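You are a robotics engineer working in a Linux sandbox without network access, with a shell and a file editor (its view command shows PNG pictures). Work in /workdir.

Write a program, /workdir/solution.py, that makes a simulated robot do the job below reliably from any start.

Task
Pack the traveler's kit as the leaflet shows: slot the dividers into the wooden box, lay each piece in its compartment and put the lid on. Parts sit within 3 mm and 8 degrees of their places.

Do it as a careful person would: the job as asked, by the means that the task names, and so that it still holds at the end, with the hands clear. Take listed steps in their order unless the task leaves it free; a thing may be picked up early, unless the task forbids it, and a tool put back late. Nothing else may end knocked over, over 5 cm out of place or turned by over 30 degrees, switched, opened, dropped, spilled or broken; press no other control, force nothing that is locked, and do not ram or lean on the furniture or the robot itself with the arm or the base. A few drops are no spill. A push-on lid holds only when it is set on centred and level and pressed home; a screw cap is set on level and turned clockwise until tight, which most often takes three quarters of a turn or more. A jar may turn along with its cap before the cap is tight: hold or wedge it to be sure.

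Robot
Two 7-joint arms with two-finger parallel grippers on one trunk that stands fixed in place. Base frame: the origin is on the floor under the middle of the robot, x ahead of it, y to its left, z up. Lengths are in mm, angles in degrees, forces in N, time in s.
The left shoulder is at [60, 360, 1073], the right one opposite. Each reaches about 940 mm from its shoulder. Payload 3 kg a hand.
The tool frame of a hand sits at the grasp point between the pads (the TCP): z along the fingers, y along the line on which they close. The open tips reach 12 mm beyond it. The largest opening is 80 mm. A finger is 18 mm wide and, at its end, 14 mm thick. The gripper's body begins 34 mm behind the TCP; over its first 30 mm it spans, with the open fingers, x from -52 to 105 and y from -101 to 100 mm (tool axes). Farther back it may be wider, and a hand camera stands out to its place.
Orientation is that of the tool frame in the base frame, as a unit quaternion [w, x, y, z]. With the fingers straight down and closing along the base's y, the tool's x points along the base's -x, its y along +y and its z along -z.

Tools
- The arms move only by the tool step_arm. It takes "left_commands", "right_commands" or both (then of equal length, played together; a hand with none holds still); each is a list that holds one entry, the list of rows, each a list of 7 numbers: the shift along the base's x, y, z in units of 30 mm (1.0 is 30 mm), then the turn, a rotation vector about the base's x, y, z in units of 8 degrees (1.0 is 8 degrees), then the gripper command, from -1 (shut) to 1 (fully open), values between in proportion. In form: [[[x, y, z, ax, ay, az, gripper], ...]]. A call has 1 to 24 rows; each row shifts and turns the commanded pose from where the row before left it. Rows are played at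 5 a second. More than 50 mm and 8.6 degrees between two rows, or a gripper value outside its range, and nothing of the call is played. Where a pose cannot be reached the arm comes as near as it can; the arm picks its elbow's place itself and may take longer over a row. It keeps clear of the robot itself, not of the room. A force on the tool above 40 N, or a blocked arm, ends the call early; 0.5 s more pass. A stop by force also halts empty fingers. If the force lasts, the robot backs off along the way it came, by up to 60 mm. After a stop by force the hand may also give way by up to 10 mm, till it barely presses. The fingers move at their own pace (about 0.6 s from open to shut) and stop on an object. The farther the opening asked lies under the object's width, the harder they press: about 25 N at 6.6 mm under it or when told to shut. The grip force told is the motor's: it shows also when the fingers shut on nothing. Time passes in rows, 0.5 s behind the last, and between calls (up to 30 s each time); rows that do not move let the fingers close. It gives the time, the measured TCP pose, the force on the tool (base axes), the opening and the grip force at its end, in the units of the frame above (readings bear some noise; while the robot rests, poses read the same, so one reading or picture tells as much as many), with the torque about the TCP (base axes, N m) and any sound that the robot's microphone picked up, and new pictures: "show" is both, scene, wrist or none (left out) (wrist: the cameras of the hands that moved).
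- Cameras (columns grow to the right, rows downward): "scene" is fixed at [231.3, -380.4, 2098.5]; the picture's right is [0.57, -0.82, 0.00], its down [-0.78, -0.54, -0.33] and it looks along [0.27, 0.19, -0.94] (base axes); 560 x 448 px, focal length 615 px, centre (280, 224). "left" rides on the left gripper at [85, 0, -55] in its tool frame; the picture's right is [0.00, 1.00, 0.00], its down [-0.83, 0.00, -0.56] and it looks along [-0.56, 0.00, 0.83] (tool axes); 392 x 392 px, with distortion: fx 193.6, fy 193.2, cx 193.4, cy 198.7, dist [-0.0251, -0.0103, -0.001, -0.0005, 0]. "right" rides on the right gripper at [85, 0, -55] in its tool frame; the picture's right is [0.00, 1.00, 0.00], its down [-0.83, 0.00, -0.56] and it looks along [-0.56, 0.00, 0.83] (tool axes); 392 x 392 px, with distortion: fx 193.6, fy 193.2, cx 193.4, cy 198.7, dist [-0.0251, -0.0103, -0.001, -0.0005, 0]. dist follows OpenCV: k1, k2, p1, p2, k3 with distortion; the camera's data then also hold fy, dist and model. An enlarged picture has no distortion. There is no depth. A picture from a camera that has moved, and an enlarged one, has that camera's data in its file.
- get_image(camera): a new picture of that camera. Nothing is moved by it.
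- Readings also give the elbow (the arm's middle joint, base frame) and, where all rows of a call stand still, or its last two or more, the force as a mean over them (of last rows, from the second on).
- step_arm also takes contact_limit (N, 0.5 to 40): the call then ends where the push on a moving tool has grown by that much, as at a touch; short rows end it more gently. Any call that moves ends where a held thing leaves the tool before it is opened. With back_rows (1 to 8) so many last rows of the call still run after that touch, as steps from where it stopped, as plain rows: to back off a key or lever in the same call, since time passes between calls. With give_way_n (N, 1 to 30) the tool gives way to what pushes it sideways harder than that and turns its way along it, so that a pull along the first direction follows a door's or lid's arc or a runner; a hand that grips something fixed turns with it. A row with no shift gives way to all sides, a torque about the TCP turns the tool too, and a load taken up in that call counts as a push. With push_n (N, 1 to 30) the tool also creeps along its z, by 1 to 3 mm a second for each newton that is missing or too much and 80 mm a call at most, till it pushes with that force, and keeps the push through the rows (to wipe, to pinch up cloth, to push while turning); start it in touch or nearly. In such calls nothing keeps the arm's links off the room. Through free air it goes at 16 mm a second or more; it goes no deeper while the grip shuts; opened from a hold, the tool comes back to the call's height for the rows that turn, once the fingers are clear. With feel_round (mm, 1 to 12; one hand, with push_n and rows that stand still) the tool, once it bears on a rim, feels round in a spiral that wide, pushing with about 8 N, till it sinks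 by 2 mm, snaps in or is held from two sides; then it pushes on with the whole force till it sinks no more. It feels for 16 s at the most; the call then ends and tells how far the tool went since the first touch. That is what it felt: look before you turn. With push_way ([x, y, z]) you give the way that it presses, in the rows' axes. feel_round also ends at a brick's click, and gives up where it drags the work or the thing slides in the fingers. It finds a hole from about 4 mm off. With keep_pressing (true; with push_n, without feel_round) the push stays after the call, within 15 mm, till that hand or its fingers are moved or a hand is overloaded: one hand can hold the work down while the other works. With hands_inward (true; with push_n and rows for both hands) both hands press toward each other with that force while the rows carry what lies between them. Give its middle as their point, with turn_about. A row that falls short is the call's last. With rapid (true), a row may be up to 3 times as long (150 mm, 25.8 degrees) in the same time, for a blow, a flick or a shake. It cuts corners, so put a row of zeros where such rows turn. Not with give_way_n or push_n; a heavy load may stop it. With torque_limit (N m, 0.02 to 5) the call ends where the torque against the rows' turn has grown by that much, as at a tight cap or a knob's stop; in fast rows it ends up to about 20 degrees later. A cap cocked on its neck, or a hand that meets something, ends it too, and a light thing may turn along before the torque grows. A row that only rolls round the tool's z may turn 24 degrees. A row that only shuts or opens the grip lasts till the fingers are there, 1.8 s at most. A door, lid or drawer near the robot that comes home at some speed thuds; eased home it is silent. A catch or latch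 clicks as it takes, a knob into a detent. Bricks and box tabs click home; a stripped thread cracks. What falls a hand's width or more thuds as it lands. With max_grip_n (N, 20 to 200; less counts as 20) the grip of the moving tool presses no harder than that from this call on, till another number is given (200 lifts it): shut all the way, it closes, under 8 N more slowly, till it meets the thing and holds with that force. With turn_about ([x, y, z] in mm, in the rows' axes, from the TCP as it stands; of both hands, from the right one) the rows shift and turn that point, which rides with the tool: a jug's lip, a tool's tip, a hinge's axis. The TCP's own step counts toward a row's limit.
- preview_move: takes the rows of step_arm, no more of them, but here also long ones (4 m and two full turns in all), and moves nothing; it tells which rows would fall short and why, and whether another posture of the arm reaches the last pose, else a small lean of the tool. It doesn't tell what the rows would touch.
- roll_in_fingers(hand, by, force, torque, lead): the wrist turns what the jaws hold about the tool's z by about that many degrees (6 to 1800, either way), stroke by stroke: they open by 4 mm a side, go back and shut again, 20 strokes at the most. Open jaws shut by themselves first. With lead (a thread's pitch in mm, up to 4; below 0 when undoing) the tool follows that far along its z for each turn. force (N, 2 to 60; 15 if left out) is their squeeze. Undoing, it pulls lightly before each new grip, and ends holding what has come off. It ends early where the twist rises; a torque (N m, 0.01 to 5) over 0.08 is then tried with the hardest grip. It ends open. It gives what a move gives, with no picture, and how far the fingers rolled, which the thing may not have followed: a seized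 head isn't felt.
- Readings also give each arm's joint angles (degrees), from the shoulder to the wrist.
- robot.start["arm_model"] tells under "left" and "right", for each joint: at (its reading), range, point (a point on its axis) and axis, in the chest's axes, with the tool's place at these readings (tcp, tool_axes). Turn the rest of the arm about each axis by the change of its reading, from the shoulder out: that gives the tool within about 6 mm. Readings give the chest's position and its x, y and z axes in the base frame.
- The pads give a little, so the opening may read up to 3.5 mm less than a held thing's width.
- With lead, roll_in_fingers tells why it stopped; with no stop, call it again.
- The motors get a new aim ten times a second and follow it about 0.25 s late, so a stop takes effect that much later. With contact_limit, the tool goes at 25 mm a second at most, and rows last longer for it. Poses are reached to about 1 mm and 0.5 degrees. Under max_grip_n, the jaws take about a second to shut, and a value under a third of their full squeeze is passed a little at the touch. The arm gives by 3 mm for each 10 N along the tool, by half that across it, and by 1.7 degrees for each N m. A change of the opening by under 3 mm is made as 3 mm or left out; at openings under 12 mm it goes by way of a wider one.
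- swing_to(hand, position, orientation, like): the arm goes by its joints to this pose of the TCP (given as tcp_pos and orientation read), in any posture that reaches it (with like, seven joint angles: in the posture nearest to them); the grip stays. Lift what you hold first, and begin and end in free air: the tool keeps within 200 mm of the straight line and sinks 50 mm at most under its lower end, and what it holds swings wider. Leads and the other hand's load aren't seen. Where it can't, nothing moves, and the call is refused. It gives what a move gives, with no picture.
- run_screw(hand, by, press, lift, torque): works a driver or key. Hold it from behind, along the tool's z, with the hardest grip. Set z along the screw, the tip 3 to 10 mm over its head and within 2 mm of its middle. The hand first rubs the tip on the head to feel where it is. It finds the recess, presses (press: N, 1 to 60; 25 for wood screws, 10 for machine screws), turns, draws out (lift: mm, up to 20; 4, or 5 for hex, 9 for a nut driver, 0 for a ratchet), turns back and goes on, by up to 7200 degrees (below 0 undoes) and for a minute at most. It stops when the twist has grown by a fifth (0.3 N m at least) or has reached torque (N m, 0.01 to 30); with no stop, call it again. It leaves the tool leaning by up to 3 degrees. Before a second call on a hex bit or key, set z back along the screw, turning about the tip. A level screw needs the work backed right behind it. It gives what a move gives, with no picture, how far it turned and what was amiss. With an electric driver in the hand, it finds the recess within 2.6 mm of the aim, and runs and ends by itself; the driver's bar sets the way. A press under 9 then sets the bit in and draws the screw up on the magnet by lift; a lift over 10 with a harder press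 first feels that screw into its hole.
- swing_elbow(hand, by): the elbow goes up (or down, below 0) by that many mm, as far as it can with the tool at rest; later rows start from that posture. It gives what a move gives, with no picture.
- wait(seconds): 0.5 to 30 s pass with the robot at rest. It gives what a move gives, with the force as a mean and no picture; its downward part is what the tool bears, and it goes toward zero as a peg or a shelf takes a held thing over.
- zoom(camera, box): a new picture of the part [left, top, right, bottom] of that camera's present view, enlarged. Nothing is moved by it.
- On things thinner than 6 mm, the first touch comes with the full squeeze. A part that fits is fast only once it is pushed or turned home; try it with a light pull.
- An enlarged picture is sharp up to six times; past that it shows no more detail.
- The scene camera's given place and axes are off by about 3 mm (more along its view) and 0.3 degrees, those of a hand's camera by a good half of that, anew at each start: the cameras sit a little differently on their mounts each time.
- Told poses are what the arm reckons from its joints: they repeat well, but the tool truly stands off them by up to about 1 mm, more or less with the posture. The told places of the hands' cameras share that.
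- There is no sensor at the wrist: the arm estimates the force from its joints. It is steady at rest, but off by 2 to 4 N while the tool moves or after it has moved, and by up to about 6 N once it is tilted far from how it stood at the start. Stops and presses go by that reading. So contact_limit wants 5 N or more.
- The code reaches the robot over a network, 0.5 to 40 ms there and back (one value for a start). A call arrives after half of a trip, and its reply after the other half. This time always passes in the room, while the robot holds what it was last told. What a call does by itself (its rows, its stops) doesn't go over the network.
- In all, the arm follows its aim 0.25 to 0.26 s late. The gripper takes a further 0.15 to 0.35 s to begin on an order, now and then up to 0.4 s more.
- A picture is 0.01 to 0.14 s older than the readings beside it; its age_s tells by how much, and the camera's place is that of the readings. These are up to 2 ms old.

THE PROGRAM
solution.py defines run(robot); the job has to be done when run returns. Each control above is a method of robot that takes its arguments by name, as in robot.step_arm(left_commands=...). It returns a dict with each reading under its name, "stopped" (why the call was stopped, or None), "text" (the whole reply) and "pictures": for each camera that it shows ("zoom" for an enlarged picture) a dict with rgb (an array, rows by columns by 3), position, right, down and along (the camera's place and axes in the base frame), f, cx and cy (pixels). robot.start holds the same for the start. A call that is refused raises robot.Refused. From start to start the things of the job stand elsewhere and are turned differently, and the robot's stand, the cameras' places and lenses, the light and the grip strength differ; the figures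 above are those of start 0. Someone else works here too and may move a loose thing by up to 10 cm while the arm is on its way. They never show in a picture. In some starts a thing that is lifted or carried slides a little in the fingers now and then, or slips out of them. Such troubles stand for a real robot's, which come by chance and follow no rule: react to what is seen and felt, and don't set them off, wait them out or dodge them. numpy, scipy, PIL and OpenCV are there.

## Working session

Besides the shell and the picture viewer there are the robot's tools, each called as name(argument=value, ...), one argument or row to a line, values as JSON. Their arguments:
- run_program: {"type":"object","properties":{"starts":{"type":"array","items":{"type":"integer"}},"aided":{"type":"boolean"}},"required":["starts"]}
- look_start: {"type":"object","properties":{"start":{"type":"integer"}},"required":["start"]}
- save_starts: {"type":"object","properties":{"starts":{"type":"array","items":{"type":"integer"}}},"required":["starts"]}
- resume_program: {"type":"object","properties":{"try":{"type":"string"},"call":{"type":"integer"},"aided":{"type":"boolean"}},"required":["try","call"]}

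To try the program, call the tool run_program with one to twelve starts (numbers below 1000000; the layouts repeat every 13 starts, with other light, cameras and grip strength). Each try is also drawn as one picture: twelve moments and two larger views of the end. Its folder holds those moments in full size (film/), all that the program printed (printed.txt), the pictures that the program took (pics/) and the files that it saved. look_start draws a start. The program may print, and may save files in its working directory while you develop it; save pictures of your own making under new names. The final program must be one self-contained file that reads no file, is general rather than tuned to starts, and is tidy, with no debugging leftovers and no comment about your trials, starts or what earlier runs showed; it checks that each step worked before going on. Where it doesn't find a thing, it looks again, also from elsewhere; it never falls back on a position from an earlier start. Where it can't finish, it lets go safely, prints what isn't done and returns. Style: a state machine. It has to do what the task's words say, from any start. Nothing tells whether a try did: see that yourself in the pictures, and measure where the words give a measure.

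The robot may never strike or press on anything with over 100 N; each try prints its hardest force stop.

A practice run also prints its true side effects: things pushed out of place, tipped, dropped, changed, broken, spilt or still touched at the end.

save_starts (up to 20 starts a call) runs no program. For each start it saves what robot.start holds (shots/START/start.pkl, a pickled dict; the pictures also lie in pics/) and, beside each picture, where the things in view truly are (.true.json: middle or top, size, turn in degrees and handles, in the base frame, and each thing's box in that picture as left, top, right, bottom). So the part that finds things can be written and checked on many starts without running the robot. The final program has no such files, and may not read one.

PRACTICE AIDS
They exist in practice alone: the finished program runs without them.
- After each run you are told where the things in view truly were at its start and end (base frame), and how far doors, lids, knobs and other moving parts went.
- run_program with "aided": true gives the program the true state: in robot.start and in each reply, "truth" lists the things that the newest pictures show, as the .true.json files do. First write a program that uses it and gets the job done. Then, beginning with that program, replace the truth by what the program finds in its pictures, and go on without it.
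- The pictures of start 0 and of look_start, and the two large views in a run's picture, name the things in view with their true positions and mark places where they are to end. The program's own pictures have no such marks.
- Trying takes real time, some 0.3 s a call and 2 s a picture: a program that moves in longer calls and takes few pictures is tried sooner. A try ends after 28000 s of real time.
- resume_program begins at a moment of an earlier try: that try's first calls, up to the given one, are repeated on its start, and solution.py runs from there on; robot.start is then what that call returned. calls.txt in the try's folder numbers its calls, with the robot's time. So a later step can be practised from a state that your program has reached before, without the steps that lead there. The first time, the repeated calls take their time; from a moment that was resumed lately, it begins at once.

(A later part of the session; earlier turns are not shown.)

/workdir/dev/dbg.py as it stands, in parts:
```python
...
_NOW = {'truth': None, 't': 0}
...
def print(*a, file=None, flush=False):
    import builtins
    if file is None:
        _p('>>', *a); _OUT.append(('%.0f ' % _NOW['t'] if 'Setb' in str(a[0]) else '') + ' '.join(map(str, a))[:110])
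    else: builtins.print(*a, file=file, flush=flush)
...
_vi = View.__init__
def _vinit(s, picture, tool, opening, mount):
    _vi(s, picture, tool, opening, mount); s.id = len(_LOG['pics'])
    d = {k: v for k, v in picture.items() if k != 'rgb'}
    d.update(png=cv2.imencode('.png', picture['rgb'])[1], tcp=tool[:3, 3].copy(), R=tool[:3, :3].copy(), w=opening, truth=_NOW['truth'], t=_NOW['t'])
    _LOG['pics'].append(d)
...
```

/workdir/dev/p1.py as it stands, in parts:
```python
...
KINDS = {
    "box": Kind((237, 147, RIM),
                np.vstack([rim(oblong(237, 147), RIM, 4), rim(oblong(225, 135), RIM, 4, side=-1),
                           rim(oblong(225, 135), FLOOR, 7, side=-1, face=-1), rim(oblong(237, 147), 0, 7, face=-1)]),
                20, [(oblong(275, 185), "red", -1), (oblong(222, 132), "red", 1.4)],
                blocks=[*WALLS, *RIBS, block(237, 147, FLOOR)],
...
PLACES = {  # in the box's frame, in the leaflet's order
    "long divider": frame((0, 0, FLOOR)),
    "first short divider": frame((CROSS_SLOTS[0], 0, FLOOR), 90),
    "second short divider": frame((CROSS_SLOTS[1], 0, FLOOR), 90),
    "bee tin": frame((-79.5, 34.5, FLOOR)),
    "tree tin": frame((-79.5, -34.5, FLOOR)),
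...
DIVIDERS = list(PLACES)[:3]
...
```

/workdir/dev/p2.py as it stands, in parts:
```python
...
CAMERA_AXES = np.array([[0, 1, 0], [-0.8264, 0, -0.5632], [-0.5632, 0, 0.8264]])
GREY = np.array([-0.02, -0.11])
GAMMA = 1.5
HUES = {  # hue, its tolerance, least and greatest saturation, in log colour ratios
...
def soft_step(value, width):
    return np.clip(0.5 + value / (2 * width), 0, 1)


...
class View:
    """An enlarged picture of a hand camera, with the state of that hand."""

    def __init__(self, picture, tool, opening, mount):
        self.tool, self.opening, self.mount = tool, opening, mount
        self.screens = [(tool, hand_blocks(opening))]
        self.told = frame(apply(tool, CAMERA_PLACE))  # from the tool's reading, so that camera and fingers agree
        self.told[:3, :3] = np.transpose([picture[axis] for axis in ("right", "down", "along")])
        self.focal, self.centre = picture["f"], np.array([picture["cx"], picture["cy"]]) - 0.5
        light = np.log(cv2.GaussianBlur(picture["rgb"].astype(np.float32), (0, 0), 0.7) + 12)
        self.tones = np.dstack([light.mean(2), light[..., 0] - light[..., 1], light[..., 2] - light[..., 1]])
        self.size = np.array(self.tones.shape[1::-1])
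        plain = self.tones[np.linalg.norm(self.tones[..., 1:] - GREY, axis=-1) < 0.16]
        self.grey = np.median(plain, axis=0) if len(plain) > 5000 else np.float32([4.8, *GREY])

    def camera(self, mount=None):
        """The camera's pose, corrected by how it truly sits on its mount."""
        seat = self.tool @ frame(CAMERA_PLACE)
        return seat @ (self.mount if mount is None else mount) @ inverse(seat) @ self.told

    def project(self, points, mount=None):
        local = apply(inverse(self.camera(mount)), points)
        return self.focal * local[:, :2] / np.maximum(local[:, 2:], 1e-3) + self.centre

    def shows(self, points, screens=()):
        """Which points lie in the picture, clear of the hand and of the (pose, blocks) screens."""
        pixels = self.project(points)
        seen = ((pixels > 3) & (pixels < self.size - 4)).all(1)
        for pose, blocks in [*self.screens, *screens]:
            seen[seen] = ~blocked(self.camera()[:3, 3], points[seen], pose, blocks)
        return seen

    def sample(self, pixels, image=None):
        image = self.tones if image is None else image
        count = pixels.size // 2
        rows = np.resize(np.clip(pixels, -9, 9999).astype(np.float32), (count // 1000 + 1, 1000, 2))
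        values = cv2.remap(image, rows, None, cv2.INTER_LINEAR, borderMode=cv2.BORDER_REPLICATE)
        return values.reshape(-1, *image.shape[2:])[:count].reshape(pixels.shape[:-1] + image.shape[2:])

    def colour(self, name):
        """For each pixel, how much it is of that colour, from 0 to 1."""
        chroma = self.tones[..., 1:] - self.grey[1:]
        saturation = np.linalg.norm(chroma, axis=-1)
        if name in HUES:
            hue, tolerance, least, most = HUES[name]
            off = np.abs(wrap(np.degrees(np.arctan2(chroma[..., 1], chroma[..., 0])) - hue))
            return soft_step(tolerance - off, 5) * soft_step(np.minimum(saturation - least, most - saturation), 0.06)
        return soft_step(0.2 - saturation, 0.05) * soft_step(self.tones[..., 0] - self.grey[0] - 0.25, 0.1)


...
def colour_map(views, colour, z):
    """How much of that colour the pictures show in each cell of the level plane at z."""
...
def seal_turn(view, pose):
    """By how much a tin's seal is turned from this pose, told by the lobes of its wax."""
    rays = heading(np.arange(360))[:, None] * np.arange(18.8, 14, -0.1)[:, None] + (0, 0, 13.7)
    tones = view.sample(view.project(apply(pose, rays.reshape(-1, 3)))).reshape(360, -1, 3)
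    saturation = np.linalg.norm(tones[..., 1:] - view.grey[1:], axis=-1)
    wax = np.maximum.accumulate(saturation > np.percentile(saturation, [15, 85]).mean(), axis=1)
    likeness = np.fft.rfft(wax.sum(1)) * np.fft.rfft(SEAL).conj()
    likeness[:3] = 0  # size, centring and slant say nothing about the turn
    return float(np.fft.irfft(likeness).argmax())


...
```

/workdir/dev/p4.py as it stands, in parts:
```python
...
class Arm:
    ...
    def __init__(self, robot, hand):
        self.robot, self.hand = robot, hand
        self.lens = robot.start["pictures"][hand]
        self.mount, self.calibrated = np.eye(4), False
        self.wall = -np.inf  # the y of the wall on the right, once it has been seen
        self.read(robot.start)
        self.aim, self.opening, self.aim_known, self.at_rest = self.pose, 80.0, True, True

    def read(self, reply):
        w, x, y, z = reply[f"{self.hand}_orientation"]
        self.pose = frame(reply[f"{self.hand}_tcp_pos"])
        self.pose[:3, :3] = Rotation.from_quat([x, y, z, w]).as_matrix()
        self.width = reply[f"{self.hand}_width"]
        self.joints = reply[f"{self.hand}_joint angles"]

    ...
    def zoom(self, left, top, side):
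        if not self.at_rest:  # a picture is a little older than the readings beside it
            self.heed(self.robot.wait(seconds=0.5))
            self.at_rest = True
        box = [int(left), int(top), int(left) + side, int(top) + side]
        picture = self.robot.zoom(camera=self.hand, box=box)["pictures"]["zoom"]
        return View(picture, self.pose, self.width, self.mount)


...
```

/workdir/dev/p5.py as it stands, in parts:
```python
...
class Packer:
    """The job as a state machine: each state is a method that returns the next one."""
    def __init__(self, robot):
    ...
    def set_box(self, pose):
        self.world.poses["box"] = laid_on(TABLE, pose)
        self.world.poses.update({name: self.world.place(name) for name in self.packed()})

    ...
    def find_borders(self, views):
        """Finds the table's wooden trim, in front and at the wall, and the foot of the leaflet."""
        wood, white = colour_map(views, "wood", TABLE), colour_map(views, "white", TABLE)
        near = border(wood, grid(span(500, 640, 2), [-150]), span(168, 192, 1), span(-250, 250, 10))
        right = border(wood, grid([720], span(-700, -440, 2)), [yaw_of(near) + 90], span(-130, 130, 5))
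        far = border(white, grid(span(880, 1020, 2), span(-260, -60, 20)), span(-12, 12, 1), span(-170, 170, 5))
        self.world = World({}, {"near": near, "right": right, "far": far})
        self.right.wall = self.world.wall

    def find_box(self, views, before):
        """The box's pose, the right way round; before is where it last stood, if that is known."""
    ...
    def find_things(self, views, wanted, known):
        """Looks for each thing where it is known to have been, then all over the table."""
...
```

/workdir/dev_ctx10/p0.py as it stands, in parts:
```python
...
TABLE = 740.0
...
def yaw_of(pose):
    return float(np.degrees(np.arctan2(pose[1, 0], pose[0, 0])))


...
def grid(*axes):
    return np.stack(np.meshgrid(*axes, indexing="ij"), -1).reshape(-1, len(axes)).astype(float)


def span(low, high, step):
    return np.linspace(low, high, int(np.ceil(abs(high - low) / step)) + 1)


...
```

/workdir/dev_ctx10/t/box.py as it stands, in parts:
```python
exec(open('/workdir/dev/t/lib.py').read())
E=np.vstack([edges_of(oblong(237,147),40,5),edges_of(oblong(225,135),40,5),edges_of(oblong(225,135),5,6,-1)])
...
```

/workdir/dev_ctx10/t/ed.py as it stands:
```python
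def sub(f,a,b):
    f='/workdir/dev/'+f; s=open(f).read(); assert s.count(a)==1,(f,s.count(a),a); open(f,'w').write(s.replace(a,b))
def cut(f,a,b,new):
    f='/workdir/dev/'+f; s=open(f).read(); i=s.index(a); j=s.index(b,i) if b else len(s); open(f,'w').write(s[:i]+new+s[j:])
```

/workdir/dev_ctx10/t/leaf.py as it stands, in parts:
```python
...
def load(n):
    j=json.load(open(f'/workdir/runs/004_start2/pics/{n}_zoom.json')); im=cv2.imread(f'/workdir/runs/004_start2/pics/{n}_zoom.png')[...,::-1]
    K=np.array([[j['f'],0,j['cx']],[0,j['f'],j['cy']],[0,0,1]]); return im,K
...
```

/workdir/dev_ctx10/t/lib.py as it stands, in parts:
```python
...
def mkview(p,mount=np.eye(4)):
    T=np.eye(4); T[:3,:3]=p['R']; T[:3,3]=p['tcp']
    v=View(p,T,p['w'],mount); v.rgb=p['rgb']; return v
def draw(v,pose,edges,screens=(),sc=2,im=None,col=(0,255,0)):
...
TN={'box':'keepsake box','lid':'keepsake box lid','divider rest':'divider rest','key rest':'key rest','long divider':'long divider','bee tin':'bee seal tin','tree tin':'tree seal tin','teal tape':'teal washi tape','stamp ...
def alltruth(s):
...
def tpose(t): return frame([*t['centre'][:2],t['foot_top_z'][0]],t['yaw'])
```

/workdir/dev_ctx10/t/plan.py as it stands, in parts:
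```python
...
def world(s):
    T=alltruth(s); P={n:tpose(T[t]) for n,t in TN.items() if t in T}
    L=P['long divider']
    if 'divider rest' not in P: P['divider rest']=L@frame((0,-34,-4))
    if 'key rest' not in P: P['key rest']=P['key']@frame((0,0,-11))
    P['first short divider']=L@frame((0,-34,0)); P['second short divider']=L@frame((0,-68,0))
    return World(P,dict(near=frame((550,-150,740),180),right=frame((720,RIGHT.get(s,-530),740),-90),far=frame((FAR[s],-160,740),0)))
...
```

```bash
cd /workdir; cat > /tmp/e4.py <<'EOF'
exec(open('/workdir/dev/t/ed.py').read())
sub('p2.py','GREY = np.array([-0.02, -0.11])\n','')
sub('p2.py','''    def __init__(self, picture, tool, opening, mount):
        self.tool, self.opening, self.mount = tool, opening, mount
''','''    def __init__(self, picture, tool, opening, mount, cast):
        self.tool, self.mount, self.cast = tool, mount, cast
''')
cut('p2.py','        plain = self.tones[np.linalg','\n    def camera(','')
sub('p2.py','chroma = self.tones[..., 1:] - self.grey[1:]','chroma = self.tones[..., 1:] - self.cast')
sub('p2.py','''        return soft_step(0.2 - saturation, 0.05) * soft_step(self.tones[..., 0] - self.grey[0] - 0.25, 0.1)
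''','''        grey = np.median(self.tones[saturation <= max(0.12, saturation.min()), 0])
        return soft_step(0.2 - saturation, 0.05) * soft_step(self.tones[..., 0] - grey - 0.25, 0.1)


def table_cast(views):
    """The colour ratios of the bare grey table, which show the camera's cast."""
    points = grid(span(580, 880, 8), span(-480, 220, 8), [TABLE])
    chroma = np.vstack([view.sample(view.project(points[view.shows(points)]))[:, 1:] for view in views])
    cast = np.median(chroma, axis=0)
    for radius in (0.3, 0.15, 0.1, 0.1):
        cast = np.median(chroma[np.linalg.norm(chroma - cast, axis=1) < radius], axis=0)
    return cast
''')
sub('p2.py','view.grey[1:]','view.cast')
sub('p4.py','self.mount, self.calibrated = np.eye(4), False','self.mount, self.cast, self.calibrated = np.eye(4), np.zeros(2), False')
sub('p4.py','self.width, self.mount)','self.width, self.mount, self.cast)')
sub('p5.py','''        wood, white = colour_map(''','''        self.right.cast[:] = table_cast(views)
        wood, white = colour_map(''')
sub('dbg.py','''def _vinit(s, picture, tool, opening, mount):
    _vi(s, picture, tool, opening, mount);''','''def _vinit(s, picture, tool, opening, mount, cast):
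    _vi(s, picture, tool, opening, mount, cast);''')
sub('dbg.py',"truth=_NOW['truth'], t=_NOW['t'])","truth=_NOW['truth'], t=_NOW['t'], cast=cast)")
sub('t/lib.py',"v=View(p,T,p['w'],mount)","v=View(p,T,p['w'],mount,p.get('cast',np.array([-0.03,-0.1])))")
EOF
python3 /tmp/e4.py; grep -n "\.opening" dev/p2.py; cat > dev/t/surv.py <<'EOF'
exec(open('/workdir/dev/t/lib.py').read())
import multiprocessing as mp
S=pickle.load(open('/workdir/dev/t/surveys.pkl','rb'))
_search,_fit=search,fit
def job(a):
    global search,fit
    s,gain=a; D=S[s]; cast=np.zeros(2); vs=[]
    for p in D['pics'][:3]:
        p=dict(p,cast=cast,rgb=np.clip(cv2.imdecode(p['png'],1)*np.array(gain),0,255).astype(np.uint8)); vs.append(mkview(p,D['mount']))
    P=Packer.__new__(Packer); P.right=type('a',(),{'cast':cast})(); P.todo=list(PLACES); P.name=None; P.find_borders(vs)
    T=alltruth(s); M={}; Q={}
    def search(v,k,*a):
        r=_search(v,k,*a); M[[n for n in KINDS if KINDS[n] is k][0]]=r[1]; return r
    def fit(v,n,*a,**k):
        r=_fit(v,n,*a,**k); Q[n]=max(r[1],Q.get(n,0)) if n in DIVIDERS else r[1]; return r
    P.set_box(P.find_box(vs,tpose(T['keepsake box']))); P.find_things(vs,list(PLACES),{})
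    bad=[n for n in PLACES if n not in P.world.poses]+[n for n,p in P.world.poses.items() if TN.get(n) in T and np.linalg.norm(p[:2,3]-T[TN[n]]['centre'][:2])>7]
    B=P.world.borders
    return s,gain,bad,M,Q,[B['near'][0,3],B['right'][1,3],B['far'][0,3],yaw_of(B['far'])]
if __name__=='__main__':
    gains=eval(sys.argv[2]) if len(sys.argv)>2 else [(1,1,1)]
    with mp.Pool(2) as P: R=P.map(job,[(s,g) for s in (eval(sys.argv[1]) or S) for g in gains])
    for r in R:
        if r[2]: print(r[:3])
    for i,t in (3,'match'),(4,'quality'):
        print(t,' '.join(f"{n[:6]}:{min((r[i][n],r[0]) for r in R if n in r[i])[0]:.2f}@{min((r[i][n],r[0]) for r in R if n in r[i])[1]}" for n in KINDS if any(n in r[i] for r in R)))
    for k in range(13):
        b=np.array([r[5] for r in R if r[0]%13==k])
        if len(b) and np.ptp(b,axis=0).max()>6: print('borders',k,b.min(0),b.max(0))
EOF
time OMP_NUM_THREADS=1 python3 dev/t/surv.py None
```

```text
(68, (1, 1, 1), ['manila tags'])
match box:1.11@132 lid:0.81@38 divide:0.77@63 key re:0.76@68 bee ti:0.49@37 tree t:0.42@42 teal t:0.77@133 stamp :0.37@56 pink t:0.44@37 manila:0.32@68 red ta:0.71@40
quality box:0.76@24 lid:0.62@24 divide:0.36@131 key re:0.65@40 long d:0.49@40 first :0.58@57 second:0.58@57 bee ti:0.31@7 tree t:0.66@131 teal t:0.72@105 stamp :0.45@5 pink t:0.75@19 manila:0.59@68 red ta:0.59@46
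real	3m43.967s
user	6m44.732s
sys	0m2.218s
```

save_starts(
  starts=[140,141,142,143,144,145,146,147,148,149,150,151,152,153,154,155,156,157,158,159],
)

```text
shots/140: start.pkl, pics/000_scene.true.json, pics/000_right.true.json, pics/000_left.true.json
shots/141: start.pkl, pics/000_scene.true.json, pics/000_right.true.json, pics/000_left.true.json
shots/142: start.pkl, pics/000_scene.true.json, pics/000_right.true.json, pics/000_left.true.json
shots/143: start.pkl, pics/000_scene.true.json, pics/000_right.true.json, pics/000_left.true.json
shots/144: start.pkl, pics/000_scene.true.json, pics/000_right.true.json, pics/000_left.true.json
shots/145: start.pkl, pics/000_scene.true.json, pics/000_right.true.json, pics/000_left.true.json
shots/146: start.pkl, pics/000_scene.true.json, pics/000_right.true.json, pics/000_left.true.json
shots/147: start.pkl, pics/000_scene.true.json, pics/000_right.true.json, pics/000_left.true.json
shots/148: start.pkl, pics/000_scene.true.json, pics/000_right.true.json, pics/000_left.true.json
shots/149: start.pkl, pics/000_scene.true.json, pics/000_right.true.json, pics/000_left.true.json
shots/150: start.pkl, pics/000_scene.true.json, pics/000_right.true.json, pics/000_left.true.json
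shots/151: start.pkl, pics/000_scene.true.json, pics/000_right.true.json, pics/000_left.true.json
shots/152: start.pkl, pics/000_scene.true.json, pics/000_right.true.json, pics/000_left.true.json
shots/153: start.pkl, pics/000_scene.true.json, pics/000_right.true.json, pics/000_left.true.json
shots/154: start.pkl, pics/000_scene.true.json, pics/000_right.true.json, pics/000_left.true.json
shots/155: start.pkl, pics/000_scene.true.json, pics/000_right.true.json, pics/000_left.true.json
shots/156: start.pkl, pics/000_scene.true.json, pics/000_right.true.json, pics/000_left.true.json
shots/157: start.pkl, pics/000_scene.true.json, pics/000_right.true.json, pics/000_left.true.json
shots/158: start.pkl, pics/000_scene.true.json, pics/000_right.true.json, pics/000_left.true.json
shots/159: start.pkl, pics/000_scene.true.json, pics/000_right.true.json, pics/000_left.true.json
```

```bash
cd /workdir; ls; ls dev dev/t; wc -l dev/p?.py; ls runs | tail -30
```

```text
dev
dev_ctx10
dev_ctx3
dev_ctx4
dev_ctx5
dev_ctx6
dev_ctx7
dev_ctx8
dev_ctx9
final_v1.py.txt
pics
runs
shots
solution.py
start0
view
dev:
build.sh
d2.pkl
d3.pkl
d4.pkl
dbg.py
e1.py
e2.py
e3.py
e4.py
e5.py
e6.py
inj1.py
inj2.py
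layouts.py
mont.py
p0.py
p1.py
p2.py
p3.py
p4.py
p5.py
p5_old.txt
t
x0.py
x1.py
x2.py
x3.py
x4.py
xh.py
xlid.py
xs.py

dev/t:
bend.py
bias.py
box.py
boxreg.py
col.py
dims.py
dims2.py
dims3.py
dims4.py
dims5.py
dragmc.py
ed.py
end033.txt
endchk.py
ev.py
heldturn.py
heldturn2.py
heldturn3.py
key.py
key2.py
key3.py
key4.py
leaf.py
lg.sh
lib.py
lidstat.py
near.py
path.py
pieceerr.py
plan.py
planall.sh
pv.py
q.py
q6.py
q7.py
qs.py
qs2.py
qs3.py
refit.py
reg.py
rum.py
seal.py
seal2.py
shapes.py
shapes2.py
show.py
simplan.py
surv.py
surveys.pkl
svreg.py
track.py
wall.py
wallmap.py
wid.py
wr.py
zs.py
   106 dev/p0.py
   175 dev/p1.py
   486 dev/p2.py
   511 dev/p3.py
   197 dev/p4.py
   732 dev/p5.py
  2207 total
035_start1002
036_start1002
037_start1002
037_start105
037_start79
037_start92
038_start105
039_start105
039_start118
040_start1
041_start79
041_start92
042_start130
042_start131
042_start132
042_start133
042_start134
042_start135
043_start132
044_start131
044_start132
044_start133
044_start134
044_start135
045_start131
046_start131
046_start132
046_start133
046_start136
046_start137
```

```bash
cd /workdir; cp -r dev dev_ctx11 2>/dev/null; cat dev/build.sh; cat dev/p0.py dev/p1.py
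```

```text
#!/bin/bash
# usage: build.sh [final | dbg [experiment.py]]
cd /workdir/dev
if [ "$1" = final ]; then cat p[0-9].py > ../solution.py; else cat p[0-9].py dbg.py $2 > ../solution.py; fi
python3 -c "import ast;ast.parse(open('/workdir/solution.py').read())" && wc -l ../solution.py
"""Packs the traveler's kit: dividers into the box, each piece into its compartment, lid on.

Lengths are in mm and angles in degrees. A pose is a 4 x 4 matrix in the base frame; a thing's
own frame lies in the middle of its underside, with x along its length.
"""
import copy
import itertools
from collections import Counter
from contextlib import suppress
from dataclasses import dataclass

import cv2
import numpy as np
from scipy.spatial.transform import Rotation

TABLE = 740.0
UP = np.array([0.0, 0.0, 1.0])


# --------------------------------------------------------------------------------- geometry

def frame(position=(0, 0, 0), yaw=0.0, pitch=0.0, roll=0.0):
    pose = np.eye(4)
    pose[:3, :3] = Rotation.from_euler("ZYX", [yaw, pitch, roll], degrees=True).as_matrix()
    pose[:3, 3] = position
    return pose


def shifted(pose, by):
    """The pose moved along the base's axes."""
    pose = pose.copy()
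    pose[:3, 3] += by
    return pose


def apply(pose, points):
    return np.asarray(points, float) @ pose[:3, :3].T + pose[:3, 3]


def inverse(pose):
    return np.linalg.inv(pose)


def yaw_of(pose):
    return float(np.degrees(np.arctan2(pose[1, 0], pose[0, 0])))


def laid_on(z, pose):
    """The pose made level, at that height."""
    return frame((*pose[:2, 3], z), yaw_of(pose))


def same_way(pose, other):
    """The pose, turned end for end if it then points more like the other."""
    return pose @ frame(yaw=180 * (pose[:3, 0] @ other[:3, 0] < 0))


def lean_of(pose):
    return float(np.degrees(np.arccos(np.clip(abs(pose[2, 2]), 0, 1))))


def wrap(angle, period=360.0):
    return (angle + period / 2) % period - period / 2


def heading(angle):
    angle = np.radians(angle)
    return np.stack([np.cos(angle), np.sin(angle), 0 * angle], -1)


def rotation_vector(matrix):
    return Rotation.from_matrix(matrix).as_rotvec(degrees=True)


def turn_from(start, end):
    """The rotation vector, in the base's axes, that leads from one pose to the other."""
    return rotation_vector(end[:3, :3] @ start[:3, :3].T)


def rotation_matrix(vector):
    return Rotation.from_rotvec(vector, degrees=True).as_matrix()


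def unit(vectors):
    return vectors / np.maximum(np.linalg.norm(vectors, axis=-1, keepdims=True), 1e-9)


def grid(*axes):
    return np.stack(np.meshgrid(*axes, indexing="ij"), -1).reshape(-1, len(axes)).astype(float)


def span(low, high, step):
    return np.linspace(low, high, int(np.ceil(abs(high - low) / step)) + 1)


def oblong(length, width, x=0.0, y=0.0):
    return np.array([[-1, -1], [1, -1], [1, 1], [-1, 1]]) * [length / 2, width / 2] + [x, y]


def disc(diameter, x=0.0, y=0.0):
    return heading(np.arange(0, 360, 7.5))[:, :2] * diameter / 2 + [x, y]


def at_height(outline, z):
    return np.column_stack([outline, np.full(len(outline), float(z))])


# ------------------------------------------------------------------------------- the things

def rim(outline, z, step, side=1, face=1):
    """Edge points round an outline, as rows of point, tangent and the normals of the two faces there.

    side is 1 for an outer wall and -1 for an inner one; face is 1 for a top edge and -1 for a foot.
    """
    legs = np.roll(outline, -1, axis=0) - outline
    ends = np.concatenate([[0], np.cumsum(np.linalg.norm(legs, axis=1))])
    if len(outline) == 4:
        way = np.concatenate([np.linspace(a, b, 2 * max(int((b - a) / step), 4) + 1)[1::2]
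                              for a, b in zip(ends, ends[1:])])
    else:
        way = np.arange(step / 2, ends[-1], step)
    leg = np.searchsorted(ends, way) - 1
    tangents = unit(legs[leg])
    points = outline[leg] + tangents * (way - ends[leg])[:, None]
    return np.hstack([at_height(points, z), at_height(tangents, 0),
                      at_height(side * tangents[:, ::-1] * [1, -1], 0), at_height(0 * points, face)])


def prism(outline, height, step):
    """The edges of a body that stands on this outline."""
    edges = [rim(outline, height, step), rim(outline, 0, 2 * step, face=-1)]
    if len(outline) == 4:
        edges += [[[x, y, z, *UP, np.sign(x), 0, 0, 0, np.sign(y), 0]]
                  for x, y in outline for z in np.linspace(2, height - 2, 6)]
    return np.vstack(edges)


def block(length, width, top, x=0.0, y=0.0, bottom=0.0):
    return x, y, length, width, bottom, top


@dataclass
class Kind:
    """What a thing looks like.

    patches: (outline, colour, weight) in the plane at the height face; each is painted over those before.
    turn: the turn after which the patches repeat, 0 for a round thing.
    marks: lines of points across a detail that tells one end from the other.
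    golden: whether it glints, so that its edges are told by their yellow alone.
    """
    size: tuple
    edges: np.ndarray
    face: float
    patches: list
    turn: float = 180.0
    round: bool = False
    blocks: list = None
    marks: list = ()
    golden: bool = False

    def __post_init__(self):
        self.blocks = self.blocks or [block(*self.size)]

    def outline(self, margin=0.0):
        length, width = self.size[0] + 2 * margin, self.size[1] + 2 * margin
        return disc(length) if self.round else oblong(length, width)


def flat_piece(size, colour, edges=(), patches=(), marks=()):
    outline = oblong(*size[:2])
    return Kind(size, np.vstack([prism(outline, size[2], 1.5), *edges]), size[2],
                [(oblong(size[0] + 18, size[1] + 18), colour, -1), (outline, colour, 1), *patches], marks=marks)


def tape(colour):
    edges = np.vstack([prism(disc(35.2), 15, 1.2), rim(disc(25), 15, 1.2, side=-1)])
    patches = [(disc(52), colour, -1), (disc(35), colour, 1.2), (disc(22), colour, -0.4)]
    return Kind((35, 35, 15), edges, 15, patches, turn=0, round=True)


SEAL = np.interp(np.arange(360), np.arange(0, 360, 6), [  # a wax seal's radius, degree by degree
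    174, 174, 173, 170, 168, 166, 165, 164, 164, 164, 164, 164, 163, 162, 161, 161, 161, 162, 163, 166,
    168, 170, 171, 171, 169, 167, 163, 160, 157, 155, 156, 162, 170, 177, 179, 174, 169, 166, 164, 164,
    164, 164, 165, 166, 167, 168, 167, 167, 165, 163, 160, 158, 157, 157, 158, 161, 164, 168, 171, 173,
], period=360) / 10


def tin(colour):
    seal = heading(np.arange(0, 360, 6))[:, :2] * SEAL[::6, None]
    edges = np.vstack([prism(disc(39.7), 12.5, 1.5), rim(seal, 14, 0.8)])
    return Kind((40, 40, 16), edges, 14, [(disc(50), colour, -1.3), (disc(32), colour, 1)], turn=0, round=True)


def divider(length, notches=()):
    patches = [(oblong(length + 14, 20), "wood", -1), (oblong(length, 5), "wood", 1)]
    return Kind((length, 3, 22), prism(oblong(length, 3), 22, 1.5), 22, patches,
                marks=[grid(span(x - 5, x + 5, 0.4), [0], [22]) for x in notches])


def key():
    bow = disc(1) * [15.4, 18] + [30.1, 0]
    hole = disc(1)[::-1] * [9.2, 12.2] + [30.1, 0]
    shaft, bit = rim(oblong(49, 3.9, -13.4), 2.2, 1.2), rim(oblong(6.8, 5.8, -31.1, -4.9), 4, 1)
    edges = np.vstack([shaft[shaft[:, 6] < 0.5], bit[bit[:, 7] < 0.5], rim(bow, 2.2, 1), rim(hole, 2.2, 1)])
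    patches = [(oblong(92, 30), "wood", -1), (oblong(76, 5), "wood", 1), (bow, "wood", 1), (hole, "wood", -1)]
    return Kind((76, 18, 4.5), edges, 2.2, patches, turn=360, golden=True,
                blocks=[block(76, 5, 4.5), block(16, 19, 4, 30.1), block(8, 7, 4.5, -31, -5)])


FLOOR, RIB_TOP, RIM, LIP = 5.0, 26.0, 40.0, 6.0
CROSS_SLOTS = (-45.0, 24.0)
WALLS = [block(237, 6, RIM, 0, 70.5), block(237, 6, RIM, 0, -70.5),
         block(6, 147, RIM, 115.5), block(6, 147, RIM, -115.5)]
RIBS = [block(12, 5, RIB_TOP, x, y) for x in CROSS_SLOTS for y in (-65, 65)]
RIBS += [block(5, 12, RIB_TOP, x) for x in (-110, 110)]
KNOB, KNOB_TOP = 22.0, 32.0

KINDS = {
    "box": Kind((237, 147, RIM),
                np.vstack([rim(oblong(237, 147), RIM, 4), rim(oblong(225, 135), RIM, 4, side=-1),
                           rim(oblong(225, 135), FLOOR, 7, side=-1, face=-1), rim(oblong(237, 147), 0, 7, face=-1)]),
                20, [(oblong(275, 185), "red", -1), (oblong(222, 132), "red", 1.4)],
                blocks=[*WALLS, *RIBS, block(237, 147, FLOOR)],
                marks=[grid(span(x - 8, x + 8, 0.5), [y], [RIB_TOP]) for x in CROSS_SLOTS for y in (-64.5, 64.5)]),
    "lid": Kind((237, 147, 11), np.vstack([rim(oblong(237, 147), 11, 4), rim(oblong(214, 124), 11, 4)]),
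                11, [(oblong(262, 172), "wood", -0.5), (oblong(237, 147), "wood", 1), (oblong(214, 124), "wood", -0.5),
                     (oblong(214, 124), "white", 0.5)],
                blocks=[block(237, 147, 11), block(KNOB, KNOB, KNOB_TOP)]),
    "divider rest": Kind((110, 100, 12),
                         np.vstack([rim(oblong(110, 100), 4, 3), rim(oblong(12, 100, -40), 12, 3),
                                    rim(oblong(12, 100, 40), 12, 3)]),
                         8, [(oblong(140, 130), "wood", -1), (oblong(110, 100), "wood", 1.2)],
                         blocks=[block(110, 100, 4), block(12, 100, 12, -40), block(12, 100, 12, 40)]),
    "key rest": Kind((70, 32, 11),
                     np.vstack([rim(oblong(70, 32), 3, 2), rim(oblong(8, 31, -27), 11, 2),
                                rim(oblong(8, 31, 27), 11, 2)]),
                     7, [(oblong(92, 52), "wood", -1), (oblong(70, 32), "wood", 1)],
                     blocks=[block(70, 32, 3), block(8, 32, 11, -27), block(8, 32, 11, 27)]),
    "long divider": divider(224, CROSS_SLOTS),
    "first short divider": divider(134),
    "second short divider": divider(134),
    "bee tin": tin("wood"),
    "tree tin": tin("green"),
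    "teal tape": tape("teal"),
    "stamp box": flat_piece((46, 33, 15.7), "blue", [rim(oblong(19.1, 25.1, x), 16, 2) for x in (-10.6, 10.6)],
                            [(oblong(39, 24), "blue", -0.3)]),
    "pink tickets": flat_piece((63.6, 31.6, 16), "pink", marks=[grid([x], span(-8, 8, 0.4), [16]) for x in (-24, -23)]),
    "manila tags": flat_piece((70, 35, 14.7), "yellow", marks=[grid([-27], span(-7, 7, 0.4), [15])]),
    "red tape": tape("red"),
    "key": key(),
}

PLACES = {  # in the box's frame, in the leaflet's order
    "long divider": frame((0, 0, FLOOR)),
    "first short divider": frame((CROSS_SLOTS[0], 0, FLOOR), 90),
    "second short divider": frame((CROSS_SLOTS[1], 0, FLOOR), 90),
    "bee tin": frame((-79.5, 34.5, FLOOR)),
    "tree tin": frame((-79.5, -34.5, FLOOR)),
    "teal tape": frame((-10.5, 34.5, FLOOR)),
    "stamp box": frame((-10.5, -34.5, FLOOR)),
    "pink tickets": frame((69, 34.5, FLOOR)),
    "manila tags": frame((69, -34.5, FLOOR)),
    "red tape": frame((-10.5, 34.5, FLOOR + 15)),
    "key": frame((69, -34.5, FLOOR + 14.7)),
    "lid": frame((0, 0, RIM - LIP)),
}
DIVIDERS = list(PLACES)[:3]
PIECES = list(PLACES)[3:-1]
NOTCHES = {name: [(x, 17) for x in CROSS_SLOTS] if name == "long divider" else [(0, 5)] for name in DIVIDERS}
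LIES_ON = {"red tape": "teal tape", "key": "manila tags"}



def lies_flat(pose):
    """Whether a divider at this pose lies or leans on a face rather than standing on its edge."""
    return abs(pose[2, 1]) > 0.5


def upper_face(pose):
    """The middle of a flat divider's upper face, in its own frame and with z pointing out of it."""
    return frame((0, 1.5 * np.sign(pose[2, 1]), 11), roll=-90 * np.sign(pose[2, 1]))
```

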